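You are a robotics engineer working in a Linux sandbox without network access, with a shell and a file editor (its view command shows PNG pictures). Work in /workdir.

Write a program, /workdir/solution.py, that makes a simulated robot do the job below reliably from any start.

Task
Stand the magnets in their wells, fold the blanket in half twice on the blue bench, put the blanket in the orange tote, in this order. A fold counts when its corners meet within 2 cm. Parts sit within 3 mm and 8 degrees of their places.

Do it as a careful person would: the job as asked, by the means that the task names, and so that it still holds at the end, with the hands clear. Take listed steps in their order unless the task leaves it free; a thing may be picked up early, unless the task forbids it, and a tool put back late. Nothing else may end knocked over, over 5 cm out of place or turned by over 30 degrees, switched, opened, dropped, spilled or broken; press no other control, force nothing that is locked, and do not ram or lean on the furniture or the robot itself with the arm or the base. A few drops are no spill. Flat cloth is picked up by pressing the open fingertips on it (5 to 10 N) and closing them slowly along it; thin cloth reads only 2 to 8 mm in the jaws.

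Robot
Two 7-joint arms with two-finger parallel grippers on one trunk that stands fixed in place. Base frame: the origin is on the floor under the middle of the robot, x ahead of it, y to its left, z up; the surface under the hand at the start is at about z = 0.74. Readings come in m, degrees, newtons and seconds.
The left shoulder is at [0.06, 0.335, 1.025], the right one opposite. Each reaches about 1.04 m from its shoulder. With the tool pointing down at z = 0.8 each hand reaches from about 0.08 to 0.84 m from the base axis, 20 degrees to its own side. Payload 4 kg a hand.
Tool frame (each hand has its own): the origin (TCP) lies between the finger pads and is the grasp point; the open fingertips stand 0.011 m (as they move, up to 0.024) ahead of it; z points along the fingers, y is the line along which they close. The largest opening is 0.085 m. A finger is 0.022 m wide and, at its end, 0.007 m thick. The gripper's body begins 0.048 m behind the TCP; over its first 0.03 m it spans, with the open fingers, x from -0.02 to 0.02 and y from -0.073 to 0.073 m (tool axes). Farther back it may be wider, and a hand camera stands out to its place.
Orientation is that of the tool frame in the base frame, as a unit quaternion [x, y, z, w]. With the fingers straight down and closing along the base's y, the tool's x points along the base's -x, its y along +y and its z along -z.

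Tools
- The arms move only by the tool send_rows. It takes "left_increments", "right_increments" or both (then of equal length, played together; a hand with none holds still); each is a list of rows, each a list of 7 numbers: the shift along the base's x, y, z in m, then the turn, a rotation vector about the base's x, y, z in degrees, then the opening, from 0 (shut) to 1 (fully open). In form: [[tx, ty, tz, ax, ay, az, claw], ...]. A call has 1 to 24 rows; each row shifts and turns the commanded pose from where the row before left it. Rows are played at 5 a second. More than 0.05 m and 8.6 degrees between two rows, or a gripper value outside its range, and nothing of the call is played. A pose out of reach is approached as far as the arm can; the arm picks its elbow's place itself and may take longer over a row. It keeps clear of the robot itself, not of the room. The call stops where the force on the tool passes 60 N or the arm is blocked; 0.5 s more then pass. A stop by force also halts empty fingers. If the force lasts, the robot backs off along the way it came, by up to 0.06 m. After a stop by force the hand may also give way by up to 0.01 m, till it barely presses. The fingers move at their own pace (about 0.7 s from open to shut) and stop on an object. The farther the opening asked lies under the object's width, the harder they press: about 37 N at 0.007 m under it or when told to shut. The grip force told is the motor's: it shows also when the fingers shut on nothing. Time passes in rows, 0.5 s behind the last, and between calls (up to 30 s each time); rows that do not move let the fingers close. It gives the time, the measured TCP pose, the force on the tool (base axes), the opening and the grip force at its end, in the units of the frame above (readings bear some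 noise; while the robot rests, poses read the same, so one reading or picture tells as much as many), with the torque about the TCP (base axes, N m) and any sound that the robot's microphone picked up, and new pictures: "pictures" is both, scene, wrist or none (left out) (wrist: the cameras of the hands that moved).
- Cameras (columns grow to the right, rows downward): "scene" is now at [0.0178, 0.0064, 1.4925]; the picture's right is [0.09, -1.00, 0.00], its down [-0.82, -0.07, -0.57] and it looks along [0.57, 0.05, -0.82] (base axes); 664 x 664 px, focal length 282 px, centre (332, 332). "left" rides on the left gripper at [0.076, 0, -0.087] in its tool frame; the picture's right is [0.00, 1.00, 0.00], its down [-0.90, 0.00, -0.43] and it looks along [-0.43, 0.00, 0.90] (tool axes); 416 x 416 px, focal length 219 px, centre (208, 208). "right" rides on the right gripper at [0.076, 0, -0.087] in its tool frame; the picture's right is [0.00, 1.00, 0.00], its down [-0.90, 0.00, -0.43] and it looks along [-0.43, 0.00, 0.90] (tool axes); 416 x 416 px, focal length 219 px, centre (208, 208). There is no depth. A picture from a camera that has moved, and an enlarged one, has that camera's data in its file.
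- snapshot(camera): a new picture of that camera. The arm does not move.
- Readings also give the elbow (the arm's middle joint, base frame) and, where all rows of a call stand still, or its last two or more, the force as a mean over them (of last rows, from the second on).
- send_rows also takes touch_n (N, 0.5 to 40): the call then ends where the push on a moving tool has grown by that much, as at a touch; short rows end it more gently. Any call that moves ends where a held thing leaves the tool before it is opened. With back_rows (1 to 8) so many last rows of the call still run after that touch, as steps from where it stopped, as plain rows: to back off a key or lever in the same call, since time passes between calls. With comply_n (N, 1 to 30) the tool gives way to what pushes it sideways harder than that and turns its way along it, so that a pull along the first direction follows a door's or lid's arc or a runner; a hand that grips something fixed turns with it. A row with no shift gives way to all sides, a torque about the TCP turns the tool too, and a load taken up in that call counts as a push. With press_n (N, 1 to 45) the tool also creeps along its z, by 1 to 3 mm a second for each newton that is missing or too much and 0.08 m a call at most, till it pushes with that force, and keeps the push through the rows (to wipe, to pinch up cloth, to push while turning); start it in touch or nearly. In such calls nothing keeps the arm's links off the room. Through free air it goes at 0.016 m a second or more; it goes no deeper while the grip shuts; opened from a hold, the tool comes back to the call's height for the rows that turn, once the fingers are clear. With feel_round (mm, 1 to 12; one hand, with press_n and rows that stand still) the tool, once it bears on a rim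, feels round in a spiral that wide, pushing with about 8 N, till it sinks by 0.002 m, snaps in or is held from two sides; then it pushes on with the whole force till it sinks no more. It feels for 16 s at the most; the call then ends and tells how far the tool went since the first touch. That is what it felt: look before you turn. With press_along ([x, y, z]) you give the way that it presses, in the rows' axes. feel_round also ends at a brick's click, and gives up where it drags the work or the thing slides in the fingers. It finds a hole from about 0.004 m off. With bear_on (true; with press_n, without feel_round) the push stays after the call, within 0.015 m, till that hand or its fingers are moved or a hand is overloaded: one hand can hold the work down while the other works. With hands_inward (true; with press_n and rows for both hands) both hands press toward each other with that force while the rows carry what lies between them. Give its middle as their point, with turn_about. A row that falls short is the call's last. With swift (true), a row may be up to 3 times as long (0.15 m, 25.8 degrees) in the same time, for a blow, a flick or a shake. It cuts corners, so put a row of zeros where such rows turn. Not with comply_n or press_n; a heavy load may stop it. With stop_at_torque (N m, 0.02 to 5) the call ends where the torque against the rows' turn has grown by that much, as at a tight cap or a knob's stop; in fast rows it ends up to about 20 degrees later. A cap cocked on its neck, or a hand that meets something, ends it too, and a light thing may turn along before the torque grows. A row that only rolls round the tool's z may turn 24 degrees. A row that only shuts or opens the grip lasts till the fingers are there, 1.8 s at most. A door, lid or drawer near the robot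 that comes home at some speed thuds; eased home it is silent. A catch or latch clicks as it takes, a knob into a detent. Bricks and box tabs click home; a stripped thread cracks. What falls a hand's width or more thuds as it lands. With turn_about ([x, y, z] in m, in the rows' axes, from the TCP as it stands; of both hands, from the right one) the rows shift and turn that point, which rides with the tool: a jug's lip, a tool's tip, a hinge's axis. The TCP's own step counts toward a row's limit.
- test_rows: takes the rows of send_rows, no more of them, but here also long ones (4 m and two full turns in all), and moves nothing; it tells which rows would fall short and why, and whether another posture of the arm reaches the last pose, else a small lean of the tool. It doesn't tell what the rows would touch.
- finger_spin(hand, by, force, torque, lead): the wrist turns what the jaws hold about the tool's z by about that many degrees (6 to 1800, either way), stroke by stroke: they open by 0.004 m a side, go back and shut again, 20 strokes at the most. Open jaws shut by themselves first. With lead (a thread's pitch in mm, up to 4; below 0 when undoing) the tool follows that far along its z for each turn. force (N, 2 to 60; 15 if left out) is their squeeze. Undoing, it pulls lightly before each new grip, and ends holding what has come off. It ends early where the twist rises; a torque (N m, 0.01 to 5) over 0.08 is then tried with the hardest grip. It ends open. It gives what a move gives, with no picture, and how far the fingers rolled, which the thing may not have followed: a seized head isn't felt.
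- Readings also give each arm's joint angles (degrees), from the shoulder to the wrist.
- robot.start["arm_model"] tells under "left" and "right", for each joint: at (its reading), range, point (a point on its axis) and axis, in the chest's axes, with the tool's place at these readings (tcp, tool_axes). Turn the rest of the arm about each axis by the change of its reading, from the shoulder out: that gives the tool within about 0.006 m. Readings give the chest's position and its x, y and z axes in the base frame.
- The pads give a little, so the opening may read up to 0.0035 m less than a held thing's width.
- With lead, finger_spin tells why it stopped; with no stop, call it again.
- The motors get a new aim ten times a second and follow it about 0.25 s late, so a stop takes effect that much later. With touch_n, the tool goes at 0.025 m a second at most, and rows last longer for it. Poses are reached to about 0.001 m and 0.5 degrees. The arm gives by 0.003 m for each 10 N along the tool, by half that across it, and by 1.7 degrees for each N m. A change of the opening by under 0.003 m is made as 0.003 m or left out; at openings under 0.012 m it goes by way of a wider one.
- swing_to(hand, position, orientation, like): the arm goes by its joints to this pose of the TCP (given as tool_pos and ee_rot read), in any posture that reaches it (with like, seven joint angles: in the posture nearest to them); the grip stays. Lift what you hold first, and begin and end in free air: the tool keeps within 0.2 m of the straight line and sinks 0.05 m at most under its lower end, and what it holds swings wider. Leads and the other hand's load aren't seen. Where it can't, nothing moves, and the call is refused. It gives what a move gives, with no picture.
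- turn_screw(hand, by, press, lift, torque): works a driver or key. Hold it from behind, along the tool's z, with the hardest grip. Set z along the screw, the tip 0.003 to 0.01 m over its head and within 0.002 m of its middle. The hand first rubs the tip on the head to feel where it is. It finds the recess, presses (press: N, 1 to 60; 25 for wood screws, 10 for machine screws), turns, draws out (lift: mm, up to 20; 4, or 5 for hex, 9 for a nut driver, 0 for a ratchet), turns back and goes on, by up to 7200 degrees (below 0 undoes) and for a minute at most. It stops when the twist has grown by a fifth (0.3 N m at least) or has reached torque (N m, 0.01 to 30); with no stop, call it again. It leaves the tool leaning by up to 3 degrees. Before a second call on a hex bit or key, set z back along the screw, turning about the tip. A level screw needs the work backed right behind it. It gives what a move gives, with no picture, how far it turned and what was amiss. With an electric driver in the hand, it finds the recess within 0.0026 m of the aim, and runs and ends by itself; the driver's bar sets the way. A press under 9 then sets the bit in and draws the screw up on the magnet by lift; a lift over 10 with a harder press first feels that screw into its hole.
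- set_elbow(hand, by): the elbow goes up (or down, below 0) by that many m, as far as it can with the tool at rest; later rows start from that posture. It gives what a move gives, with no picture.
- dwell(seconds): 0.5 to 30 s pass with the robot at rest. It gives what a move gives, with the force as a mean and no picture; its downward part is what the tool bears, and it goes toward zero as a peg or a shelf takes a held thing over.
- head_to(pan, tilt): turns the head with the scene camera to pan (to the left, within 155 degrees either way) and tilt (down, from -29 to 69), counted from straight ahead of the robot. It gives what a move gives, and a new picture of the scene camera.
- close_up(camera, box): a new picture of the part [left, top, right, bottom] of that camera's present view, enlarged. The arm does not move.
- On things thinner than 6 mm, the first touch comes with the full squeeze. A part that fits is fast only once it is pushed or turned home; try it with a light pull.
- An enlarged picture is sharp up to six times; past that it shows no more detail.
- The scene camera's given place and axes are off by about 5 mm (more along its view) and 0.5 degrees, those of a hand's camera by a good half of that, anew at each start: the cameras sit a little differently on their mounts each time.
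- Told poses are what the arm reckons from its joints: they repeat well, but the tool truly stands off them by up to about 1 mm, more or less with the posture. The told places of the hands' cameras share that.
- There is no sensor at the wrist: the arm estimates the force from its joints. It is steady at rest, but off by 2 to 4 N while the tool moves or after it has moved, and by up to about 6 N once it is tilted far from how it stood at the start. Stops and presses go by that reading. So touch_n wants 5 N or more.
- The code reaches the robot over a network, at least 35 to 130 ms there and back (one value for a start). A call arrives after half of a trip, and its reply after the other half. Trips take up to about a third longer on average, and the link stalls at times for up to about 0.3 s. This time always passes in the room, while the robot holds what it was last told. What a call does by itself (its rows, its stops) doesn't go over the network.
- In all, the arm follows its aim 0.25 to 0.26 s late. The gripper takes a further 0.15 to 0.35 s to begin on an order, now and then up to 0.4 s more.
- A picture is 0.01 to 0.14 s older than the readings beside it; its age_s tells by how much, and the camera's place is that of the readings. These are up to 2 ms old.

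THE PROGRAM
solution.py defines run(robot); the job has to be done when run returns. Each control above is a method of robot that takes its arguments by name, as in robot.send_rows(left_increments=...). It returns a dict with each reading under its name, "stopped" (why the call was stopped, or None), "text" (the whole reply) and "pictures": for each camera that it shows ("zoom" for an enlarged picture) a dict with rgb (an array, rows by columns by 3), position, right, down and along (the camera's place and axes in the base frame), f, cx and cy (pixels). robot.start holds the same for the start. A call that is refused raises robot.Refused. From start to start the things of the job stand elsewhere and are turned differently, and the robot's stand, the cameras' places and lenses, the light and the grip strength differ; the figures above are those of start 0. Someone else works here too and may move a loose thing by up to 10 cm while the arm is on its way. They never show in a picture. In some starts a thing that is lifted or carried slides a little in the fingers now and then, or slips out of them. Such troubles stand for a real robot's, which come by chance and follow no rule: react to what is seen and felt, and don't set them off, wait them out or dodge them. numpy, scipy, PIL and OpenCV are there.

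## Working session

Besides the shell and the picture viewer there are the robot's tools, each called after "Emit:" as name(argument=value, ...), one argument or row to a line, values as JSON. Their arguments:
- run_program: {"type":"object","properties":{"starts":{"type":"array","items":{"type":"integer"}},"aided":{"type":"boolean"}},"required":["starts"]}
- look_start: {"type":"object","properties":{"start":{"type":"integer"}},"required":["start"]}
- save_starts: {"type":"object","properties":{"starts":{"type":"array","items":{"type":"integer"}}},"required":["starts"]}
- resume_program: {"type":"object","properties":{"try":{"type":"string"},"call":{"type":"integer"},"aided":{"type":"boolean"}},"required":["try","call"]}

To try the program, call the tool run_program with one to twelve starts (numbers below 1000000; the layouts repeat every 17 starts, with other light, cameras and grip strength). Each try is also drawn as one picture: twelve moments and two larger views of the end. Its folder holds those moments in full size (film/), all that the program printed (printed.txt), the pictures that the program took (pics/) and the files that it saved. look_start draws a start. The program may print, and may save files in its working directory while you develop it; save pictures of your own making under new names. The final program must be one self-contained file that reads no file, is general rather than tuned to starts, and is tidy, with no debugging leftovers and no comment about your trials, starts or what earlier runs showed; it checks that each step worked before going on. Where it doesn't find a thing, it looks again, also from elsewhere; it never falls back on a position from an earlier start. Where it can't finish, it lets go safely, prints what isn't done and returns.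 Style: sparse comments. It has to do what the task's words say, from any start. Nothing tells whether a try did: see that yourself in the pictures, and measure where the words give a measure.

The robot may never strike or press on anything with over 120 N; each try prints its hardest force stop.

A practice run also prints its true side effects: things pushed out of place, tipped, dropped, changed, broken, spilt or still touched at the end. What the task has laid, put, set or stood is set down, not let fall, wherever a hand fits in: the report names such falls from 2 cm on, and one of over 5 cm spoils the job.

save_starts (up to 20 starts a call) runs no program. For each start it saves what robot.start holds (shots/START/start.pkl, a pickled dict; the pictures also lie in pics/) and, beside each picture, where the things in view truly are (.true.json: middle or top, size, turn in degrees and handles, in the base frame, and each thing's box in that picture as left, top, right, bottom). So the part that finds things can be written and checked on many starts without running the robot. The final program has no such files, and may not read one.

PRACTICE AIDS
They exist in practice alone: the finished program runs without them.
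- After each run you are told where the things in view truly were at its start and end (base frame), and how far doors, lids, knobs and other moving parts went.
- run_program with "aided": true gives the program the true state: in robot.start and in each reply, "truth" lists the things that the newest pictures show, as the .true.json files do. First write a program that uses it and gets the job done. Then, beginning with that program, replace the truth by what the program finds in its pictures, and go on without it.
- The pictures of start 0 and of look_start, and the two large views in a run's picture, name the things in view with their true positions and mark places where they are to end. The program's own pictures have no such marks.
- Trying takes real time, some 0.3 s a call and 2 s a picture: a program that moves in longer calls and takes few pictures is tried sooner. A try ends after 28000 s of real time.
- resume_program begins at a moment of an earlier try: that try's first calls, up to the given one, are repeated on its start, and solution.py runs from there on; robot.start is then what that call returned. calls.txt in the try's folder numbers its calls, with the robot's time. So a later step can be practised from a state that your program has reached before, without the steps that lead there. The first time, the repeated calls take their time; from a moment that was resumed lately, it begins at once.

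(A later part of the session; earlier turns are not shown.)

```bash
cd /workdir && cat dev/cloth.py
```

```text
# ---------------------------------------------------------------- the blanket

SHORT, LONG = 0.35, 0.47
DIAGONAL = math.hypot(SHORT, LONG)
HANG_Z, CATCH_Z, CATCH_TILT = 1.52, 0.985, 95
JAWS, INSET = 0.058, 0.024
GATHER, HEM, BITE = 0.03, 0.016, 0.04


def trail(hang, over_edge=False):
    """Stations (ahead of where the hem ends, up) that draw hanging cloth out flat."""
    if over_edge:
        return [(-0.07, hang + 0.04), (-0.07, 0.04), (-0.01, 0.03), (hang, 0.015)]
    return [(-0.07, hang + 0.025), (0.07, hang - 0.055), (hang - 0.035, 0.04), (hang, 0.012)]


def crease(corners, trust):
    """The line that best mirrors each side's two corners onto each other, and the width across."""
    left, right = (corners[h].mean(0) for h in HANDS)
    f = line(left, right)

    def misfit(x):
        g = Frame(f(x[0]), f.az + x[1])
        return [trust[h] * e for h, (a, b) in corners.items() for e in ((a + b - 2 * g.origin) @ g.ahead, (a - b) @ g.left)]

    shift, turn = optimize.least_squares(misfit, [0, 0], x_scale=[0.001, 0.2], gtol=1e-14).x
    return Frame(f(shift), f.az + turn), norm(left - right)


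class Outline:
    """The blanket as one picture shows it, laid onto the bench top."""
    CELL = 0.0015

    def __init__(self, view, bench, centre, radius=0.45, z=TOP + 0.002):
        ticks = np.arange(-radius, radius, self.CELL)
        cells = at(centre, z) + np.stack([*np.meshgrid(ticks, ticks), np.zeros((len(ticks),) * 2)], -1)
        warm = (view.r - view.b) / (view.r + view.b)
        mask = (view.sample(warm, cells, -1) > 0.06) & (view.sample(view.g / view.r, cells) > 0.68)
        mask &= (view.sample(view.r, cells) > 35) & (bench.room(cells) > -0.03)
        mask = cv2.morphologyEx(mask.astype(np.uint8), cv2.MORPH_OPEN, np.ones((3, 3), np.uint8))
        rings = cv2.findContours(mask, cv2.RETR_EXTERNAL, cv2.CHAIN_APPROX_NONE)[0]
        ring = max(rings, key=cv2.contourArea, default=None)
        if ring is None or cv2.contourArea(ring) * self.CELL ** 2 < 0.001:
            raise Setback('the blanket is not in view')
        self.mask = cv2.drawContours(np.zeros_like(mask), [ring], -1, 1, -1) > 0
        self.inside = cells[self.mask]
        self.rim = cells[ring[:, 0, 1], ring[:, 0, 0]]
        self.view = view
        self.area = self.mask.sum() * self.CELL ** 2
        self.centre = self.inside.mean(0)

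    def lobe(self, point, radius=0.04):
        """The share of a disc round a rim point that is cloth, and the way into the cloth."""
        near = self.inside[norm(self.inside - point) < radius]
        return len(near) * self.CELL ** 2 / (math.pi * radius ** 2), unit(near.mean(0) - point)

    def corner(self, toward):
        """The corner that stands out most that way, the way into it, and whether it lies flat and square."""
        index = (self.rim @ toward).argmax()
        tip = self.rim[index]
        ring = np.roll(self.rim, -index, 0)
        lines = []
        for side in (ring[4:36], ring[-4:-36:-1]):
            mean = side.mean(0)
            along = np.linalg.svd(side - mean)[2][0]
            lines.append((mean, along * np.sign(along @ (mean - tip))))
        (p, a), (q, b) = lines
        if abs(a @ b) < 0.35 and self.view.shows(tip):
            meet = p + a * np.linalg.lstsq(np.c_[a, -b], q - p, rcond=None)[0][0]
            if norm(meet - tip) < 0.008:
                return meet, unit(a + b), True
        return tip, self.lobe(tip)[1], False


class Blanket:
    def __init__(self, arms, bench):
        self.arms, self.bench = arms, bench
        self.plan_hanging()
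        self.plan_flaps()
        self.plan_stage()

    # Where to work

    def frames(self, footprint, az=None, swing=45, count=500):
        """Frames in which the points (ahead, left, margin) lie on free bench."""
        spots = self.bench.spots
        turns = (heading(self.bench.ahead) if az is None else az) + np.arange(-swing, swing + 1, 7.5)
        every = Frame(np.repeat(spots, len(turns), 0), np.tile(turns, len(spots)))
        lack = np.max([margin - self.bench.room(every(a, s)) for a, s, margin in footprint], 0)
        fitting = np.flatnonzero(lack <= max(np.sort(lack)[10], 0))
        near = norm(every.origin[fitting, :2]) < norm(every.origin[fitting, :2]).min() + 0.2
        fitting = np.random.default_rng(0).permutation(fitting[near])
        return every[fitting[:count]]

    def plan_hanging(self):
        """A place over the free bench where either hand can hold the blanket up for the other."""
        spots = self.bench.spots[self.bench.room(self.bench.spots) > 0.13][::3]
        total = 2 * np.maximum(0.2 - self.bench.room(spots), 0)
        holds, takes = {}, {}
        turns = heading(self.bench.ahead) + np.arange(-67.5, 68, 7.5)
        for h in HANDS:
            holds[h], cost = easiest(h, at(spots, HANG_Z), tilt=70, tilts=(50, 120), swing=60)
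            q = pose(at(spots, CATCH_Z)[:, None], turns, CATCH_TILT)
            _, y, z = axes(q)
            effort = np.max([strain(h, moved(q, d)) for d in (0.05 * z, -0.17 * z + 0.06 * y, -0.17 * z - 0.06 * y)], 0)
            effort += (wrap(turns - outward(h, spots)[:, None] + SIDE[h] * 20) / 150) ** 2
            takes[h] = turns[effort.argmin(1)]
            total += cost + effort.min(1)
        best = total.argmin()
        self.axis = spots[best]
        self.hold_pose = {h: holds[h][best] for h in HANDS}
        self.take_heading = {h: takes[h][best] for h in HANDS}

    def plan_flaps(self):
        """Where to lay the blanket when it hangs from its diagonal, and which hand then keeps its corner."""
        f = self.frames([(a, s * w, m) for s in (1, -1) for a, w, m in ((0, 0.27, 0.02), (0.24, 0.12, 0.06))])
        cost = sum(easiest(h, f(a, SIDE[h] * 0.27, up), tilts=tilts)[1] for h in HANDS
                   for a, up, tilts in ((0.3, 0.25, (20, 70)), (0, 0.06, (0, 40))))
        picking = np.array([easiest(OTHER[h], f(0.22, SIDE[h] * 0.08))[1] for h in HANDS])
        best = (cost + 2 * picking.min(0)).argmin()
        self.flaps, self.keeper = f[best], HANDS[picking[:, best].argmin()]

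    def plan_stage(self):
        """Where to lay the blanket out for the first time, with its free hem toward the robot."""
        f = self.frames([(a, s * (SHORT / 2 + 0.02), 0.015) for s in (1, -1) for a in (0, LONG - 0.04)])
        stations = ((-0.06, 0.47, (0, 90), 30), (LONG - 0.04, 0.03, (0, 50), 30), (0, 0, (10, 40), 0))
        cost = sum(easiest(h, f(a, SIDE[h] * 0.135, up), f.az, tilts=tilts, swing=swing)[1] for h in HANDS
                   for a, up, tilts, swing in stations)
        self.stage = f[cost.argmin()]
        print('stage', cost.min())

    def hazard(self, poses):
        """A cost for hands that come near each other or the things on the bench."""
        low = sum(np.maximum(0.01 - self.bench.headroom(balls(h, poses[h])[..., 1:9, :], RADII[1:9]), 0) for h in HANDS)
        return (np.maximum(0.06 - clearance(poses), 0) / 0.04) ** 2 + (low / 0.01) ** 2

    def pair(self, options):
        """The best of both hands' choices taken together, and its cost."""
        (a, left), (b, right) = (options[h] for h in HANDS)
        cost = left[..., :, None] + right[..., None, :] + self.hazard({'left': a[..., :, None, :], 'right': b[..., None, :, :]})
        cost = cost.reshape(left.shape[:-1] + (-1,))
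        i, j = np.divmod(cost.argmin(-1), right.shape[-1])
        return {'left': pick(a, i), 'right': pick(b, j)}, cost.min(-1)

    def astride(self, f, width):
        """The best poses for pinching the two ends of a crease, and their cost."""
        turns, leans = np.repeat([-90, 90], 7), np.tile(np.arange(-20, 41, 10), 2)
        q = {h: pose(f(0, SIDE[h] * (width / 2 - INSET))[..., None, :], f.az[..., None] + turns, leans) for h in HANDS}
        return self.pair({h: (q[h], strain(h, q[h]) + ((leans - 10) / 80) ** 2) for h in HANDS})

    def track(self, start, grips, f, sign, length, over_edge):
        """Both hands' choices on the way that lifts the held line and lays the piece down in the frames f."""
        width = norm(grips['left'][:3] - grips['right'][:3])
        by_hem = length > 0.6 * LONG
        hang = length - (HEM if by_hem else GATHER)
        stations = [f.shifted(sign * (a - length / 2), up) for a, up in trail(hang, over_edge)]
        top = stations[0].origin[..., 2].max() - TOP + 0.02
        lift = [Frame(at(start.origin + s * (stations[0].origin - start.origin), TOP + r * top),
                      start.az + s * (f.az - start.az)) for s, r in ((0.1, 0.5), (0.3, 1), (0.65, 1))]
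        for g in lift + stations:
            up = g.origin[..., 2].max() - TOP
            leeway = 15 * int(up / 0.028)
            freedom = {'swing': min(leeway, 45), 'roll': min(leeway, 30)} if by_hem else {'roll': min(leeway + 45, 60)}
            yield {h: choices(h, g(0, SIDE[h] * width / 2), q[3] + g.az - start.az, q[4] + 60 * up * by_hem,
                              (-20, 40 + 100 * up), **freedom) for h, q in grips.items()}

    def effort(self, track):
        """A quick estimate of a track's cost."""
        return sum(sum(c.min(-1) for _, c in options.values())
                   + np.minimum(self.hazard({h: pick(q, c.argmin(-1)) for h, (q, c) in options.items()}), 1)
                   for options in track)

    def plan_laying(self, start, grips, length, width, outlook):
        """Where to lay the hanging piece down, which way to draw it, and whether over the bench's edge."""
        f = self.frames([(a * length / 2, s * width / 2, 0.02) for s in (1, -1) for a in (1, -1)], start.az, 60,
                        400 if length > 0.6 * LONG else 120)
        ways = [(f, -1, False)]
        if length < 0.6 * LONG:
            edge = self.bench.edge(width / 2 + 0.02).shifted(0.03 + length / 2)
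            ways += [(f, 1, False), (Frame(edge.origin, start.az + wrap(edge.az - start.az)), 1, True)]
        plans = []
        for f, sign, over_edge in ways:
            cost = outlook(f) + norm(f.origin - start.origin) + abs(f.az - start.az) / 300 - 4 * over_edge
            cost = cost + self.effort(self.track(start, grips, f, sign, length, over_edge))
            plans.append((cost.min(), f[cost.argmin()], sign, over_edge))
        print('laying', [(round(c, 1), f.origin[:2], float(f.az), s, e) for c, f, s, e in plans])
        return min(plans, key=lambda plan: plan[0])[1:]

    def across(self, f):
        """The cost of pinching the second crease, with the left hand at one end or the other."""
        return np.array([self.astride(Frame(f.origin, f.az + turn), LONG / 2)[1] for turn in (90, -90)])

    # Single moves

    def rest_pose(self, hand):
        p = SHOULDER[hand] + 0.5 * way(outward(hand, self.bench.middle) + SIDE[hand] * 40)
        return pose(at(p, 1.06), outward(hand, p), 25)

    def check_hold(self, *hands):
        if not all(self.arms.holds(h) for h in hands or HANDS):
            raise Setback('the blanket slipped out')

    def eye(self, hand, centre, height, az=None):
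        """A pose from which the hand's camera looks down on a point."""
        az = outward(hand, centre) if az is None else az
        return easiest(hand, at(centre, TOP + height) - 0.03 * way(az), az, tilts=(0, 70))[0]

    def survey(self, hand, centre, height=0.33, radius=0.45):
        """The outline from above."""
        self.arms.claw[hand] = 1.0
        here = self.arms.pose(hand)
        view = self.arms.view_from(hand, moved(here, max(0.88 - here[2], 0) * UP), self.eye(hand, centre, height))
        return Outline(view, self.bench, centre, radius)

    def pinch(self, poses, opening=JAWS, outer=None):
        """Presses the open fingertips on the cloth and shuts them along it, to end in the given poses.

        Where a way out of the cloth is given, only the finger on that side travels."""
        arms = self.arms
        travel = {h: opening / 2 * outer[h] if outer else np.zeros(3) for h in poses}
        for h in poses:
            arms.claw[h] = opening / STROKE
        low = 0.01 - 0.012 * (opening / STROKE) ** 2
        arms.glide({h: [moved(q, travel[h] + up * UP) for up in (0.05, low)] for h, q in poses.items()})
        widths = np.r_[np.full(3, opening), np.linspace(opening, 0.014, round(opening / 0.007)), 0, 0]
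        creep = np.diff(np.r_[opening, np.maximum(widths, 0.004)]) / opening
        arms.play({h: np.c_[creep[:, None] * travel[h], np.zeros((len(widths), 3)), widths / STROKE] for h in poses},
                  press_n=8, press_along=[0, 0, -1])
        for h in poses:
            arms.claw[h] = 0
        arms.play({h: [[0, 0, 0.012, 0, 0, 0, 0]] * 2 + [[0] * 7] for h in poses})
        return all(arms.holds(h) for h in poses)

    def carry(self, frame, width, stations, facing=None, **options):
        """Moves both hands side by side through stations (ahead, up, tilt) of a frame."""
        ways = {h: [easiest(h, frame(a, SIDE[h] * width / 2, up), facing, tilt, (0, 45 + min(200 * up, 55)),
                            0 if facing is None else 30)[0] for a, up, tilt in stations] for h in HANDS}
        reply = self.arms.glide(ways, **options)
        self.check_hold()
        return reply

    def span(self):
        return norm(self.arms.tip('left') - self.arms.tip('right'))

    def stretch(self, most):
        """Draws the hands apart until the cloth is taut; gives the span."""
        arms = self.arms
        line = arms.tip('left') - arms.tip('right')
        more = max(most - norm(line), 0.004) / 2 * unit(line)
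        arms.glide({h: [moved(arms.pose(h), SIDE[h] * more)] for h in HANDS}, step=0.01, ease=False, touch_n=7)
        self.check_hold()
        return self.span()

    # From the heap to a short edge

    def take_any(self):
        """Pinches the heap at its most pointed end."""
        centre = self.bench.middle
        hand = min(HANDS, key=lambda h: easiest(h, centre)[1])
        for attempt in range(4):
            outline = self.survey(hand, centre)
            centre = outline.centre
            rim = outline.rim[::8]
            lobes = [outline.lobe(p) for p in rim]
            inward = np.array([d for _, d in lobes])
            q, cost = easiest(hand, at(rim + (0.03 + 0.012 * attempt) * inward, TOP), swing=30)
            cost = cost + 3 * np.array([s for s, _ in lobes]) - 2 * norm(rim - centre) + (self.bench.room(q) < 0.04)
            if self.pinch({hand: q[cost.argmin()]}, JAWS + 0.008 * attempt):
                return hand
        raise Setback('could not pick up the blanket')

    def hoist(self, hand):
        arms = self.arms
        q = arms.pose(hand)
        arms.go(hand, moved(q, max(0.95 - q[2], 0) * UP), self.hold_pose[hand])
        self.check_hold(hand)

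    def hanging_mask(self, view):
        labels, _ = ndimage.label(view.yellow())
        x = view.pixel(at(self.axis, view.place[2] + 0.1))[0]
        strip = labels[:6, max(int(x) - 110, 0):int(x) + 110]
        counts = np.bincount(strip.ravel(), minlength=2)[1:]
        return ndimage.binary_dilation(np.isin(labels, 1 + np.flatnonzero(counts > 12)))
< truncated lines 286-292 >
...         rows, columns = np.nonzero(self.hanging_mask(view))
            rise = 0.14
            if len(rows) > 50:
                rays = view.ray(np.c_[columns, rows])
                rise = (rays[:, 2] / norm(rays[:, :2])).min() * norm((self.axis - view.place)[:2])
            if abs(rise) < 0.012:
                return view
            arms.go(holder, moved(arms.pose(holder), -rise * UP), rest=2)
            self.check_hold(holder)
        raise Setback('the hanging blanket is not in view')

    def lowest_end(self, taker):
        """The lowest end of the hanging blanket, carved out of two views from the side."""
        arms = self.arms
        front = pose(at(self.axis, CATCH_Z), self.take_heading[taker], CATCH_TILT)
        _, y, z = axes(front)
        first, second = (moved(front, -0.17 * z + SIDE[taker] * s * y) for s in (-0.06, 0.06))
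        if norm(arms.tip(taker) - first[:3]) < 0.2:
            arms.go(taker, first)
        else:
            arms.swing(taker, first)
        views = [self.level_with_eye(taker), arms.view_from(taker, second)]
        ticks = np.arange(-0.13, 0.131, 0.004)
        levels = views[0].place[2] + np.arange(-0.03, 0.06, 0.003)
        cells = at(self.axis, 0) + np.stack(np.meshgrid(ticks, ticks, levels), -1).reshape(-1, 3)
        for view in views:
            cells = cells[view.sample(self.hanging_mask(view), cells) > 0.5]
        if len(cells) < 30:
            raise Setback('the hanging blanket is not in view')
        low = np.sort(cells[:, 2])[2]
        end = cells[cells[:, 2] < low + 0.005].mean(0)
        for rise in (0.01, 0.02):
            layer = cells[(abs(cells[:, 2] - low - rise) < 0.004) & (norm((cells - end)[:, :2]) < 0.03)]
            end = layer.mean(0) if len(layer) else end
        return at(end, low)

    def catch_lowest(self, taker):
        """Takes the lowest end with the free hand; gives the length that hung."""
        arms = self.arms
        for attempt in range(3):
            end = self.lowest_end(taker)
            print('end', end)
            q = pose(end + (0.022 + 0.008 * attempt) * UP, self.take_heading[taker], CATCH_TILT)
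            z = axes(q)[2]
            arms.go(taker, moved(q, -0.08 * z), moved(q, (0.025 + 0.012 * attempt) * z), step=0.03)
            arms.grip([taker], 0)
            if arms.holds(taker):
                return arms.tip(OTHER[taker])[2] - end[2]
            arms.grip([taker], STROKE)
            arms.go(taker, moved(q, -0.12 * z))
        raise Setback('could not catch the hanging end')

    def level(self, taker, width):
        """Brings the two held ends to the same height, side by side."""
        arms, holder = self.arms, OTHER[taker]
        f = Frame(self.axis, heading(self.bench.ahead) + np.arange(-45.0, 46, 15))
        cost = sum(easiest(h, f(0, SIDE[h] * width / 2, 0.5), None, 55, (0, 90))[1] for h in HANDS)
        f = Frame(self.axis, f.az[(cost + ((f.az - self.flaps.az) / 100) ** 2).argmin()])
        near = {h: easiest(h, f(0, SIDE[h] * min(width / 2, 0.14), 0.5), None, 55, (0, 90))[0] for h in HANDS}
        arms.go(holder, near[holder])
        arms.swing(taker, near[taker])
        if not arms.at_ease(holder):
            arms.swing(holder, near[holder])
        self.carry(f, width, [(0, 0.5, 55)])

    def leave_to(self, holder):
        """The other hand lets go and gets out of the way."""
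        arms, hand = self.arms, OTHER[holder]
        arms.grip([hand], STROKE)
        q = arms.pose(hand)
        arms.go(hand, moved(q, -0.05 * axes(q)[2]), moved(q, -0.05 * axes(q)[2] + 0.08 * way(q[3] + SIDE[hand] * 90)))

    def hold_diagonal(self, holder):
        """Hand over hand, by the lowest end, until two opposite corners are held."""
        for _ in range(5):
            taker = OTHER[holder]
            self.hoist(holder)
            length = self.catch_lowest(taker)
            print('length', length)
            self.level(taker, length - 0.02 if length > DIAGONAL - 0.15 else min(length - 0.06, 0.34))
            if length > DIAGONAL - 0.15 and self.stretch(DIAGONAL + 0.02) > DIAGONAL - 0.075:
                print('span', self.span())
                return
            self.leave_to(taker)
            holder = taker
        raise Setback('found no two opposite corners')

    def take_flap(self):
        """Lays the two free corners on the bench and changes one hand over to the one next to the other hand."""
        arms, f, keeper = self.arms, self.flaps, self.keeper
        picker = OTHER[keeper]
        self.carry(f, self.span() - 0.01, [(0.3, 0.27, 45), (0.27, 0.21, 40), (0.15, 0.15, 30), (0, 0.05, 25)],
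                   step=0.035)
        arms.grip([picker], STROKE)
        q = arms.pose(picker)
        arms.go(picker, moved(q, 0.12 * UP))
        if not arms.at_ease(picker):
            arms.swing(picker, self.rest_pose(picker))
        for _ in range(3):
            outline = self.survey(picker, f(0.16, SIDE[keeper] * 0.02), 0.25, 0.25)
            tip, inward, square = outline.corner(way(f.az + SIDE[keeper] * 25))
            print('flap', tip, inward, square, norm((tip - arms.tip(keeper))[:2]))
            if not square or norm((tip - arms.tip(keeper))[:2]) > SHORT + 0.01:
                break
            q = easiest(picker, at(tip + 0.024 * inward, TOP), heading(-inward), 15, swing=15)[0]
            if self.pinch({picker: q}):
                return True
        return False

    def hold_short_edge(self, holder):
        arms = self.arms
        for _ in range(4):
            self.hold_diagonal(holder)
            holder = self.keeper
            if self.take_flap():
                arms.glide({h: [moved(arms.pose(h), 0.12 * UP)] for h in HANDS})
                self.carry(self.stage, SHORT - 0.12, [(0.1, 0.53, 55)])
                span = self.stretch(SHORT + 0.02)
                print('edge', span)
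                if SHORT - 0.095 < span < SHORT:
                    return
                holder = OTHER[holder]
                self.leave_to(holder)
            else:
                arms.claw[OTHER[holder]] = 1.0
                arms.go(OTHER[holder], self.rest_pose(OTHER[holder]))
        raise Setback('could not get hold of a short edge')

    # Looking at the flat blanket

    def reach(self, goals):
        """Takes empty hands to their poses, by way of their rests if they are in each other's way."""
        arms = self.arms
        for h in HANDS:
            arms.claw[h] = 1.0
        goals = {h: goals.get(h, self.rest_pose(h)) for h in HANDS}
        cramped = [h for h in HANDS if not arms.at_ease(h)]
        direct = arms.room(arms.route({h: [goals[h]] for h in HANDS}))
        if cramped or direct.min() < min(0.04, direct[0] - 0.005, direct[-1] - 0.005):
            for h in sorted(HANDS, key=lambda h: -arms.room(arms.route({h: [self.rest_pose(h)]})).min()):
                (arms.swing if h in cramped else arms.go)(h, self.rest_pose(h))
        pictures = arms.glide({h: [goals[h]] for h in HANDS}, pictures='wrist')['pictures']
        return {h: View(pictures[h]) if h in pictures else arms.look(h) for h in HANDS}

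    def inspect(self, centre, height):
        """The outline from above, by the hand that gets there more easily."""
        hand = min(HANDS, key=lambda h: easiest(h, at(centre, TOP + height), tilts=(0, 70))[1])
        view = self.reach({hand: self.eye(hand, centre - 0.05 * way(outward(hand, centre)), height)})[hand]
        return Outline(view, self.bench, centre)

    def corners(self, outlines, f, ends=(1, -1)):
        """The corners on each hand's side, at the given ends of the piece, and whether all lie flat."""
        found = {h: [outlines[h].corner(way(f.az + SIDE[h] * (90 - 45 * e))) for e in ends] for h in HANDS}
        print('corners', [(c[0][:2], c[2]) for h in HANDS for c in found[h]])
        return {h: at([c[0] for c in found[h]], TOP) for h in HANDS}, all(c[2] for h in HANDS for c in found[h])

    # Folding

    def lay_hem(self):
        """Draws the hanging blanket out on the bench, away from the robot, and lets go."""
        arms, f, width, hang = self.arms, self.stage, self.span() - 0.008, LONG - 0.035
        self.carry(f, width, [(-0.06, hang + 0.03, 40)], f.az, step=0.035, rest=2)
        self.carry(f, width, [(0.07, hang - 0.055, 40), (hang - 0.05, 0.07, 35), (hang - 0.005, 0.03, 35)], f.az, step=0.03)
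        arms.grip(HANDS, JAWS)
        arms.glide({h: [moved(arms.pose(h), 0.03 * UP), moved(arms.pose(h), 0.12 * UP - 0.08 * f.ahead)] for h in HANDS})
        return f

    def pinch_hem(self, edge):
        """Takes the two near corners of a flat short edge."""
        for _ in range(3):
            spots = {h: edge(0, SIDE[h] * SHORT / 2) for h in HANDS}
            views = self.reach({h: self.eye(h, spots[h], 0.12, edge.az) for h in HANDS})
            corners, flat = self.corners({h: Outline(views[h], self.bench, spots[h], 0.14) for h in HANDS}, edge, [-1])
            edge = line(corners['left'][0], corners['right'][0])
            grips = {h: easiest(h, corners[h][0] + HEM * edge.ahead - SIDE[h] * BITE * edge.left, edge.az, 20, (10, 40))[0]
                     for h in HANDS}
            if self.pinch(grips, outer={h: SIDE[h] * edge.left for h in HANDS}):
                return edge.shifted(HEM), grips
            self.arms.grip(HANDS, JAWS)
        raise Setback('could not pinch the corners')

    def lay(self, start, grips, length, width, outlook):
        """Lifts what the hands have pinched and draws it out flat at a good place; gives that place and the way."""
        f, sign, over_edge = self.plan_laying(start, grips, length, width, outlook)
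        self.follow(self.track(start, grips, f, sign, length, over_edge))
        return f, sign

    def follow(self, track):
        track = [self.pair(options)[0] for options in track]
        for part, step, rest in ((track[:4], 0.04, 3), (track[4:], 0.028, 0)):
            self.arms.glide({h: [p[h] for p in part] for h in HANDS}, step=step, rest=rest)
            self.check_hold()

    def smooth_off(self, f):
        """Opens the fingers along the bench, as they were shut, and strokes the corners outward."""
        arms, opening = self.arms, 0.04
        share = np.r_[0, 0, 0, np.linspace(0.3, 1, 6), np.ones(7)]
        rows = {}
        for h in HANDS:
            out = SIDE[h] * f.left
            steps = np.diff(np.r_[0, share])[:, None] * opening / 2 * out
            steps[-6:-1] += 0.004 * (0.5 * out - f.ahead)
            rows[h] = np.c_[steps, np.zeros_like(steps), share * opening / STROKE]
            arms.claw[h] = opening / STROKE
        arms.play(rows, press_n=5, press_along=[0, 0, -1])
        arms.glide({h: [moved(arms.pose(h), 0.08 * UP)] for h in HANDS}, step=0.025)

    def sweep_off(self, hands, ahead):
        """Opens the fingers a little and brushes the gathered cloth down ahead of them."""
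        arms = self.arms
        arms.grip(hands, 0.026)
        steps = (0.008 * UP, 0.008 * UP + 0.035 * ahead, 0.08 * UP + 0.04 * ahead)
        arms.glide({h: [moved(arms.pose(h), d) for d in steps] for h in hands}, step=0.02)

    def spread(self):
        """From a held short edge to a blanket that lies flat."""
        edge, grips = self.pinch_hem(self.lay_hem())
        f, _ = self.lay(edge, grips, LONG, SHORT, lambda g: 2 * self.astride(g, SHORT)[1])
        self.smooth_off(f)
        return f

    def fold(self, f, corners, length, trust, outlook):
        """Lifts the piece by its crease, so that the halves hang together, and lays it down again."""
        f, width = crease(corners, trust)
        hover = {h: moved(q, (0.6 * length - 0.1) * UP) for h, q in self.astride(f, width)[0].items()}
        views = self.reach(hover)
        corners, flat = self.corners({h: Outline(views[h], self.bench, f.origin) for h in HANDS}, f)
        f, width = crease(corners, trust)
        print('crease', f.origin, f.az, width)
        grips = self.astride(f, width)[0]
        if not self.pinch(grips, STROKE):
            raise Setback('could not pinch the crease')
        f, sign = self.lay(f, grips, length / 2, width, outlook)
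        self.sweep_off(HANDS, sign * f.ahead)
        return f, sign

    def measure(self, f, length, width):
        """The corners of the piece, which must lie flat and be of the given size."""
        outline = self.inspect(f.origin, 0.1 + 0.45 * max(length, width))
        corners, flat = self.corners({h: outline for h in HANDS}, f)
        print('size', [norm(corners[h][0] - corners[h][1]) for h in HANDS], norm(corners['left'] - corners['right']), outline.area / length / width)
        return corners

    def fold_twice(self, f):
        corners = self.measure(f, LONG, SHORT)
        f, sign = self.fold(f, corners, LONG, {h: 1 for h in HANDS}, lambda g: 2 * self.across(g).min(0))
        turn = (90, -90)[self.across(f).argmin()]
        hinge = -sign * turn // 90
        f = Frame(f.origin, f.az + turn)
        corners = self.measure(f, SHORT, LONG / 2)
        f, _ = self.fold(f, corners, SHORT, {h: 0.4 if SIDE[h] == hinge else 1 for h in HANDS},
                         lambda g: 2 * self.astride(g, LONG / 2)[1])
        corners = self.measure(f, SHORT / 2, LONG / 2)
        return crease(corners, {h: 1 for h in HANDS})[0], hinge

    # Into the tote

    def put_away(self, hinge):
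        """Takes the packet by both ends of its closed side, which lies ahead in the given frame, and draws it over the rim."""
        bench, length = self.bench, SHORT / 2
        start, out = hinge.shifted(-GATHER), hinge.ahead
        if abs(wrap(start.az - heading(bench.ahead))) > 100:
            start = Frame(start.origin, start.az + 180)
        start = Frame(start.origin, heading(bench.ahead) + wrap(start.az - heading(bench.ahead)))
        plans = []
        for turn in (90, -90):
            places = bench.origin + np.arange(0.01, 0.05, 0.008)[:, None] * bench.ahead + 0.01 * bench.left + 0.008 * UP
            f = Frame(places, np.full(len(places), heading(bench.ahead) + turn))
            grips, cost = self.pair({h: choices(h, start(0, SIDE[h] * (LONG / 4 - INSET)), start.az - turn, 10, (-20, 40))
                                     for h in HANDS})
            cost = cost + self.effort(self.track(start, grips, f, -turn // 90, length, False))
            cost = cost + 10 * norm(places - places.mean(0))
            plans.append((cost.min(), grips, f[cost.argmin()], -turn // 90))
        print('put', [(p[0], p[2].origin, p[2].az) for p in plans])
        _, grips, f, sign = min(plans, key=lambda plan: plan[0])
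        track = self.track(start, grips, f, sign, length, False)
        if self.arms is None: return grips, track
        self.reach({h: moved(q, 0.06 * UP) for h, q in grips.items()})
        if not self.pinch(grips, outer={h: out for h in HANDS}):
            raise Setback('could not pinch the packet')
        self.follow(track)
        self.sweep_off(HANDS, -bench.left)
```

```bash
cd /workdir && cat dev/room.py dev/magnets.py dev/dbg.py dev/off.py
```

```text
# ---------------------------------------------------------------- the tote and the bench

RIM, FLOOR = 0.032, 0.004


class Tote(Frame):
    """The tote's middle and long axis, as one view shows them."""

    def __init__(self, view, az):
        ring = next(iter(rings(view.orange())), None)
        if ring is None:
            raise Setback('the tote is not in view')
        rim = view.ground(ring, TOP + RIM)
        centre, size, turn = cv2.minAreaRect(rim[:, :2].astype(np.float32))
        self.width, self.length = sorted(size)
        if not 0.12 < self.width < self.length < 0.6:
            raise Setback('the tote is not in view')
        turn += 90 * (size[0] < size[1])
        super().__init__(np.r_[centre, TOP], az + wrap(2 * (turn - az)) / 2)
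        hull = cv2.contourArea(cv2.convexHull(rim[:, :2].astype(np.float32)))
        self.whole = view.shows(rim, 3).all() and hull > 0.94 * self.width * self.length

    def outside(self, points):
        """How far points lie outside the rim."""
        ahead, left = self.local(points)
        return np.maximum(abs(ahead) - self.length / 2, abs(left) - self.width / 2)

    def divider(self, well):
        """Where along the tote the wall behind the row of wells stands."""
        ahead = self.local(well)[0]
        return 2 * ahead - math.copysign(self.length / 2, ahead)


def sight_tote(arms):
    """The tote as the scene camera shows it."""
    view = arms.look('scene')
    pan = float(heading(view.axes[2]))
    for turn in (35, -35, 70, -70, 0):
        try:
            return Tote(view, pan)
        except Setback:
            view = arms.look('scene', arms.call('head_to', pan=pan + turn, tilt=50))
    raise Setback('the tote was not found')


def survey_tote(arms, tote):
    """The tote and a view of it from above."""
    hand = nearer(tote(0, 0, 0.33))
    for back, aside in ((0.1, 0), (0.12, 0), (0.15, 0.06), (0.15, -0.06), (0.05, 0)):
        spot = tote.origin - back * way(outward(hand, tote.origin)) + aside * tote.left
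        arms.rise(*HANDS, z=TOP + 0.08)
        view = arms.view_at(hand, eye(hand, spot, 0.3))
        try:
            tote = Tote(view, tote.az)
        except Setback:
            arms.reach({})
            tote = sight_tote(arms)
            continue
        print('tote', tote.origin, tote.az, tote.length, tote.width, tote.whole)
        if tote.whole and norm(tote.origin - spot) < back + 0.06:
            return tote, view
    raise Setback('got no clear view of the tote')


class Bench:
    """A map of the blue bench: its near edge, the blanket's place, and the room round that."""
    CELL, RADIUS = 0.005, 0.9

    def __init__(self, views, centre, tote):
        self.tote = tote
        self.cells = cells = grid(at(centre, TOP), self.RADIUS, self.CELL)
        blue = ndimage.binary_opening(np.any([v.sample(v.pale_blue(), cells) > 0.5 for v in views], 0), iterations=2)
        if not blue.any():
            raise Setback('the bench is not in view')
        ring = rings(ndimage.binary_closing(blue, iterations=4))[0]
        hull = filled(cv2.convexHull(ring), blue)
        yellow = np.any([v.sample(v.yellow(), cells) > 0.5 for v in views], 0) & hull & ~blue
        heap = next(iter(rings(ndimage.binary_opening(yellow, iterations=2))), None)
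        if heap is None:
            raise Setback('the blanket is not in view')
        heap = filled(heap, blue)
        self.heap = cells[heap].mean(0)
        free = (blue | ndimage.binary_dilation(heap, iterations=4)) & hull
        free = ~ndimage.binary_opening(~free, iterations=2, border_value=1) | (tote.outside(cells) < 0.03) & hull
        self.space = self.CELL * (ndimage.distance_transform_edt(free) - ndimage.distance_transform_edt(~free) - 2)
        self.clutter = self.CELL * ndimage.distance_transform_edt(~ndimage.binary_opening(hull & ~free, iterations=3))
        self.front = self.near_edge(ring)
        self.ahead = self.front.ahead
        spots = cells[::3, ::3].reshape(-1, 3)
        self.spots = spots[(self.room(spots) > 0.012) & (norm(spots - self.heap) < 0.55)]
        self.middle = self.spots[self.room(self.spots).argmax()]

    def near_edge(self, ring):
        rim = self.cells[ring[:, 1], ring[:, 0]]
        corners = cv2.approxPolyDP(cv2.convexHull(ring), 3, True)[:, 0]
        corners = self.cells[corners[:, 1], corners[:, 0]]
        sides = [line(a, b) for a, b in zip(corners, np.roll(corners, 1, 0))]
        sides = [Frame(f.origin, f.az + 180 * (f.local(self.heap)[0] < 0)) for f in sides]
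        f = max(sides, key=lambda f: (f.origin @ f.ahead > 0) * (abs(f.local(rim)[0]) < 0.015).sum())
        ahead, left = f.local(rim[abs(f.local(rim)[0]) < 0.02])
        slope, offset = np.polyfit(left, ahead, 1)
        return Frame(f(offset + 2 * self.CELL), wrap(f.az - math.degrees(slope)))

    def read(self, field, points):
        index = (points[..., :2] - self.cells[0, 0, :2]) / self.CELL
        values = ndimage.map_coordinates(field, index.reshape(-1, 2).T, order=1, mode='nearest')
        return values.reshape(index.shape[:-1])

    def room(self, points):
        """How far points lie from anything that is not free bench."""
        return np.minimum(self.read(self.space, points), self.tote.outside(points))

    def headroom(self, centres, radii):
        """How far the lowest of some balls is above what stands on the bench."""
        outside = self.tote.outside(centres)
        floor = np.where(abs(outside) < 0.7 * radii + 0.004, RIM + 0.004, (outside < 0) * 0.008)
        floor = np.where(self.read(self.clutter, centres) < radii, 0.13, floor)
        return (centres[..., 2] - radii - TOP - floor).min(-1)

    def edge(self, margin):
        """Frames along the near edge that have free bench to both sides."""
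        along = self.front.local(self.heap)[1] + np.arange(-0.5, 0.5, 0.01)[:, None]
        room = np.min([self.room(self.front(a, along + s * margin)) for a in (0.04, 0.14, 0.24) for s in (-1, 0, 1)], 0)
        along = along[room >= min(room.max(), 0.004)]
        return Frame(self.front(0, along), np.full(len(along), self.front.az))


def line(left, right):
    return Frame((left + right) / 2, heading(left - right) - 90)


def survey_bench(arms, tote):
    """Maps the bench from the head and both hands."""
    reply = arms.reach({}, pictures='both')
    bench = Bench([arms.look(camera, reply) for camera in ('scene', *HANDS)], arms.focus, tote)
    arms.focus = bench.middle
    return bench


# ---------------------------------------------------------------- the magnets

KNOB, KNOB_LEVEL, WELL, WELL_DEPTH, WELL_LEVEL = 0.011, 0.029, 0.017, 0.01, 0.011
CARRY = 0.047


def knobs(view, level=KNOB_LEVEL):
    return [p for p in view.patches(view.deep_blue(), TOP + level) if 0.65 * KNOB < p.radius < 1.6 * KNOB]


def wells(view):
    red = view.r - (view.g + view.b) / 2
    floors = (view.r > 1.2 * view.g) & (red > 15) & (red > 0.45 * ndimage.maximum_filter(red, 7))
    return [p for p in view.patches(floors, TOP + WELL_LEVEL) if 0.75 * WELL < p.radius < 1.2 * WELL and p.roundness > 0.75]


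def apart(a, b):
    return norm((a - b)[..., :2])


def nearest(patches, point):
    best = min(patches, key=lambda p: apart(p.middle, point), default=None)
    if best is None or apart(best.middle, point) > 0.02:
        raise Setback('a magnet or a well is not where it was seen')
    return best


def lying_way(knob):
    """The way from the stem to the knob of a magnet that lies on its side."""
    spread = knob.points - knob.middle
    along, across = np.linalg.svd(spread, full_matrices=False)[2][:2]
    return along * np.sign((spread @ along) @ (spread @ across) ** 2)


def gripping(point, az, tilt, foot):
    """The pose in which the fingertips hold the knob of a magnet that stands at a point."""
    q = pose(at(point, TOP + foot + KNOB_LEVEL), az, tilt)
    return moved(q, 0.011 * axes(q)[2])


def peering(point, az, tilt):
    """A pose from which the hand's camera looks steeply down on a point, past the fingers."""
    q = pose(at(point, TOP + 0.075), az, np.minimum(tilt, 30))
    x, _, z = axes(q)
    slant = np.radians(np.clip(0, q[..., 4:5] - 20, q[..., 4:5] + 8))
    return moved(q, at(0.111 * z - 0.076 * x, 0) - 0.15 * np.tan(slant) * way(q[..., 3]))


class Magnets:
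    def __init__(self, arms, tote):
        self.arms, self.tote = arms, tote
        self.seats = []

    def loose(self, view):
        """The magnets in view that have not been stood in a well."""
        return [p.middle for p in knobs(view) if self.tote.outside(p.middle) < 0.25
                and all(apart(p.middle, self.tote(*seat)) > 0.01 for seat in self.seats)]

    def survey(self):
        """The loose magnets and the empty wells."""
        self.tote, view = survey_tote(self.arms, self.tote)
        seen = [p.middle for p in knobs(view, FLOOR + KNOB_LEVEL)]
        self.seats = [seat for seat in self.seats if any(apart(p, self.tote(*seat)) < 0.006 for p in seen)]
        print('survey', len(self.seats), np.array(self.loose(view)).ravel(), len(wells(view)))
        return self.loose(view), [p.middle for p in wells(view) if self.tote.outside(p.middle) < -WELL]

    def search(self):
        """Looks for loose magnets all round the tote."""
        for ahead, left in ((0.2, 0), (-0.25, 0), (0, -0.25), (0, 0.3), (0.25, -0.2), (0.25, 0.3)):
            spot = self.tote(ahead, left, 0.3)
            hand = nearer(spot)
            q = eye(hand, spot, 0.3)
            if strain(hand, q) < 1:
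                loose = [p for p in self.loose(self.arms.view_at(hand, q)) if self.tote.outside(p) > 0]
                if loose:
                    return loose
        return []

    def foot(self, magnet):
        return FLOOR * (self.tote.outside(magnet) < 0)

    def effort(self, hand, q):
        idle = OTHER[hand]
        return (strain(hand, q) + straightness(hand, q) + (wrap(q[..., 3] - outward(hand, q)) / 250) ** 2
                + 5 * (clearance({hand: q, idle: self.arms.rest_pose(idle)}) < 0.08))

    def plan(self, magnet, well, others):
        """The hand, its tilt, and its headings at the magnet and at the well."""
        tote, tilts = self.tote, np.arange(-25, 41, 5)
        picks = gripping(magnet, (tote.az + np.arange(0, 360, 15))[:, None], tilts, 0)
        drops = gripping(well, (tote.az + np.arange(0, 360, 90))[:, None], tilts, FLOOR)
        x, y, z = (a[..., None, :] for a in axes(picks))
        edges = np.array(list(itertools.product((-0.011, 0, 0.011), (-0.028, -0.018, 0.018, 0.028), (0, 0.02))))
        fingers = picks[..., None, :3] + edges[:, :1] * x + edges[:, 1:2] * y - edges[:, 2:] * z
        divider = abs(tote.local(fingers)[0] - tote.divider(well)) + np.maximum(tote.outside(fingers), 0)
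        room = np.min([abs(tote.outside(fingers)), divider, *(apart(fingers, p) - KNOB for p in others)], 0).min(-1)
        plans = []
        for h in HANDS:
            pick_cost, drop_cost = (self.effort(h, q) + strain(h, peering(p, q[..., 3], tilts))
                                    for q, p in ((picks, magnet), (drops, well)))
            pick_cost += (np.maximum(0.012 - room, 0) / 0.008) ** 2
            drop_cost[1::2] += 0.15
            cost = pick_cost.min(0) + drop_cost.min(0) + (tilts / 45) ** 2
            i = cost.argmin()
            plans.append((cost[i], h, tilts[i], picks[pick_cost[:, i].argmin(), i, 3], drops[drop_cost[:, i].argmin(), i, 3]))
        print('plan', min(plans))
        return min(plans)[1:]

    def calibrate(self, hand):
        for spot in (self.tote(0.1, 0.25), self.tote(0.05), self.tote(0, 0.2), self.tote(0.3, 0.2)):
            if hand not in self.arms.shift:
                self.arms.view_at(hand, eye(hand, spot, 0.1))

    def carry(self, hand, *points, **options):
        self.arms.go(hand, *points, **options)
        if not self.arms.holds(hand):
            raise Setback('the magnet slipped out')

    def grasp(self, hand, q):
        """Comes down round the knob and grips it."""
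        arms = self.arms
        arms.go(hand, moved(q, 0.045 * UP), moved(q, 0.028 * UP))
        arms.go(hand, q, step=0.005, ease=False, touch_n=8)
        if arms.tip(hand)[2] > q[2] + 0.011:
            raise Setback('something is in the way of the fingers')
        arms.grip([hand], 0)
        print('miss', q[:3] - arms.tip(hand), arms.gap(hand))
        if not KNOB < arms.gap(hand) < 2.4 * KNOB:
            raise Setback('missed the magnet')

    def lower(self, hand, q):
        """Comes down toward a pose until the magnet bears on something; gives the height that is left."""
        self.carry(hand, moved(q, -0.008 * UP), step=0.0025, ease=False, touch_n=7)
        return self.arms.tip(hand)[2] - q[2]

    def bring(self, hand, q, up=0.02):
        """Carries the magnet over the tote's rim, and down to just above a pose."""
        here = self.arms.pose(hand)
        z = max(here[2], q[2] + CARRY - FLOOR)
        self.carry(hand, moved(here, (z - here[2]) * UP), moved(q, (z - q[2]) * UP), step=0.035)
        self.carry(hand, moved(q, up * UP), step=0.005, ease=False, touch_n=8)

    def set_upright(self, hand, view, magnet):
        """Lays a tipped magnet out on the tote's floor, where there is room to turn it onto its base."""
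        arms, foot = self.arms, self.foot(magnet)
        knob = nearest(knobs(view, foot + KNOB), magnet)
        axis = lying_way(knob)
        flips, tilts = np.array([0, 180])[:, None, None], np.arange(0, 31, 10)[:, None]
        ways = self.tote.az + np.arange(0, 360, 15)
        spots = self.tote(0, 0, FLOOR) + 0.06 * way(ways)
        start = pose(at(knob.middle + 0.004 * axis, TOP + foot + 0.004), heading(axis) + flips, tilts)
        start[..., 2] += KNOB * np.sin(np.radians(tilts))
        rest = pose(spots, ways + flips, tilts)
        rest[..., 2] = start[..., 2] - foot + FLOOR
        under, over = pose(spots + 0.006 * UP, ways, -25), pose(spots + 0.03 * UP, ways, 55)
        cost = sum(self.effort(hand, q) for q in (start, rest, under, over)) + (tilts / 30) ** 2
        i, j, k = np.unravel_index(cost.argmin(), cost.shape)
        print('upright', cost.min(), knob.middle, axis, start[i, j, 0], rest[i, j, k])
        arms.claw[hand] = 0.04 / STROKE
        self.grasp(hand, start[i, j, 0])
        self.bring(hand, rest[i, j, k], 0.008)
        self.lower(hand, rest[i, j, k])
        arms.grip([hand], 0.04)
        arms.rise(hand, z=TOP + 0.06)
        knob = nearest(knobs(arms.view_from(hand, peering(spots[k], ways[k], 0), rest=2), FLOOR + KNOB), spots[k])
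        axis = lying_way(knob)
        self.grasp(hand, pose(at(knob.middle + 0.002 * axis, under[k, 2]), heading(axis), -25))
        self.bring(hand, over[k], 0.014)
        self.lower(hand, over[k])
        arms.grip([hand], 0.045)

    def insert(self, hand, q):
        """Lowers the held magnet into a well, trying round the aim if it lands on the rim."""
        self.bring(hand, q, WELL_DEPTH + 0.005)
        for offset in (np.zeros(3), *0.0017 * way(q[3] + np.array([0, 180, 60, 240, 120, 300]))):
            if offset.any():
                self.carry(hand, moved(self.arms.pose(hand), 0.004 * UP), moved(q, offset + (WELL_DEPTH + 0.005) * UP))
            height = self.lower(hand, moved(q, offset))
            print('height', height, q[:3] - self.arms.tip(hand))
            if height < 0.7 * WELL_DEPTH:
                return
        raise Setback('the magnet did not go into its well')

    def move(self, magnet, well, others):
        """Looks closely at the well and at the magnet, and brings the one into the other."""
        arms, foot = self.arms, self.foot(magnet)
        hand, tilt, pick_az, drop_az = self.plan(magnet, well, others)
        self.calibrate(hand)
        arms.reach({hand: moved(peering(well, drop_az, tilt), 0.04 * UP)})
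        arms.claw[hand] = (0.031 if foot else 0.036) / STROKE
        grip = None
        try:
            if well is not magnet:
                well = nearest(wells(arms.view_from(hand, peering(well, drop_az, tilt), rest=2)), well).middle
            view = arms.view_from(hand, peering(magnet, pick_az, tilt), rest=2)
            knob = nearest(knobs(view, foot + KNOB_LEVEL), magnet)
            print('knob', knob.middle, knob.radius, knob.roundness, 'well', well)
            if knob.roundness < 0.84:
                return self.set_upright(hand, view, knob.middle)
            q = gripping(knob.middle, pick_az, tilt, foot)
            self.grasp(hand, q)
            grip = arms.pose(hand)
            ahead = (q - grip)[:3] @ way(pick_az)
            if well is magnet:
                grip = pose(self.tote(0, 0, grip[2] - TOP), pick_az, tilt)
                raise Setback('a magnet covers the last well')
            self.insert(hand, gripping(well - ahead * way(drop_az), drop_az, tilt, FLOOR + grip[2] - q[2]))
            self.seats.append(self.tote.local(well))
        except Setback as setback:
            print('setback', setback)
            if arms.holds(hand):
                grip = pose(self.tote(0, 0, 0.03), *arms.pose(hand)[3:]) if grip is None else grip
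                self.bring(hand, grip, 0.012)
                self.lower(hand, moved(grip, -0.015 * UP))
        finally:
            arms.grip([hand], max(0.031, arms.gap(hand)))
            arms.rise(hand, z=TOP + 0.08)

    def stand(self):
        """Stands the magnets in the wells; tells whether all wells are full."""
        for _ in range(16):
            loose, empty = self.survey()
            empty = empty or [p for p in loose if self.tote.outside(p) < 0]
            if self.seats and not empty:
                return True
            loose = loose or self.search()
            if not loose or not empty:
                break
            magnet = min(loose, key=self.tote.outside)
            others = [p for p in loose if p is not magnet] + [self.tote(*seat) for seat in self.seats]
            self.move(magnet, max(empty, key=lambda p: apart(p, magnet)), others)
        return False


import time as _time, traceback as _tb, builtins as _bi, json as _json
np.set_printoptions(precision=4, suppress=True, linewidth=220, legacy='1.25')
_LOG = open('log.txt', 'w', buffering=1)
def print(*a):
    _LOG.write('## ' + ' '.join(map(str, a)) + '\n')

class Spy:
    def __init__(s, robot):
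        s.r = robot; s.start = robot.start; s.Refused = robot.Refused; s.n = 0; s.truth = {}; s.note(robot.start); s.t0 = _time.time(); s.last = None
    def note(s, r):
        for t in r.get('truth') or []: s.truth[t['name']] = t
    def corners(s): return np.array(s.truth['blanket']['own_corners'])
    def __getattr__(s, name):
        def f(**k):
            r = getattr(s.r, name)(**k); s.n += 1; s.note(r)
            who = '<'.join(x.name for x in _tb.extract_stack()[::-1] if x.name not in ('f', 'call', 'play', 'glide', 'go', '<module>', 'run', '<listcomp>', '<dictcomp>'))
            who = '<'.join(who.split('<')[:3])
            line = f'[{s.n}] {name} {who} t={r.get("time")} real={_time.time()-s.t0:.0f} {"+".join(r.get("pictures") or {})}'
            if 'time' in r:
                for h in HANDS:
                    if h + '_increments' in k or k.get('hand') == h:
                        tip = np.array(r[h + '_tool_pos']) + Rotation.from_quat(r[h + '_ee_rot']).apply([0, 0, TIP])
                        line += f' | {h[0]} {tip} F{r[h+"_ft_force"]} gap {r[h+"_finger_gap"]} g{r[h+"_grasp_force"]} q{np.round(r[h+"_joint angles"]).astype(int)}'
            _LOG.write(line + '\n')
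            for l in r['text'].split('\n'):
                if not l.startswith(('left_', 'right_', 'time', 'chest', 'head pan', 'left joints', 'right joints', 'taken', 'stops so far')): _LOG.write('     > ' + l[:200] + '\n')
            if 'blanket' in s.truth and s.truth['blanket']['own_corners'] != s.last:
                s.last = s.truth['blanket']['own_corners']
                _LOG.write(f'     c {s.last} open {s.truth["blanket"]["lies_open"]} top {s.truth["blanket"]["top_z"]}\n')
            return r
        return f
import sys, json, time, pickle, glob
exec(''.join(open(f'/workdir/dev/{f}.py').read() for f in ('core','room','magnets','cloth')))
from PIL import Image
np.set_printoptions(precision=4,suppress=True,linewidth=200,legacy='1.25')
def start(s): return pickle.load(open(f'/workdir/shots/{s}/start.pkl','rb'))
def truth(s,cam='scene'):
    d=json.load(open(f'/workdir/shots/{s}/pics/000_{cam}.true.json')); return d if isinstance(d,list) else d['things']
def load(png):
    d=json.load(open(png[:-4]+'.json')); d['rgb']=np.array(Image.open(png).convert('RGB')); return d
def balanced(p): return View(p, View(p).white_balance())
def tool_of(p, hand='right'):
    S=start(0); q=S['pictures'][hand]; R0=Rotation.from_quat(S[hand+'_ee_rot']).as_matrix()
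    A0=np.array([q['right'],q['down'],q['along']]); A=np.array([p['right'],p['down'],p['along']])
    R=A.T@A0@R0; off=R0.T@(np.array(q['position'])-S[hand+'_tool_pos'])
    return np.array(p['position'])-R@off, Rotation.from_matrix(R)
def calibrated(run, hand='right'):
    fs=sorted(glob.glob(f'{run}/pics/*_{hand}.png'))[1:]
    gain=View(load(fs[0])).white_balance(); sh=[]
    for f in fs:
        p=load(f); x=View(p).mount_error(*tool_of(p,hand),0.0852)
        if x is not None: sh.append(x)
    return fs,gain,np.array(sh)
```

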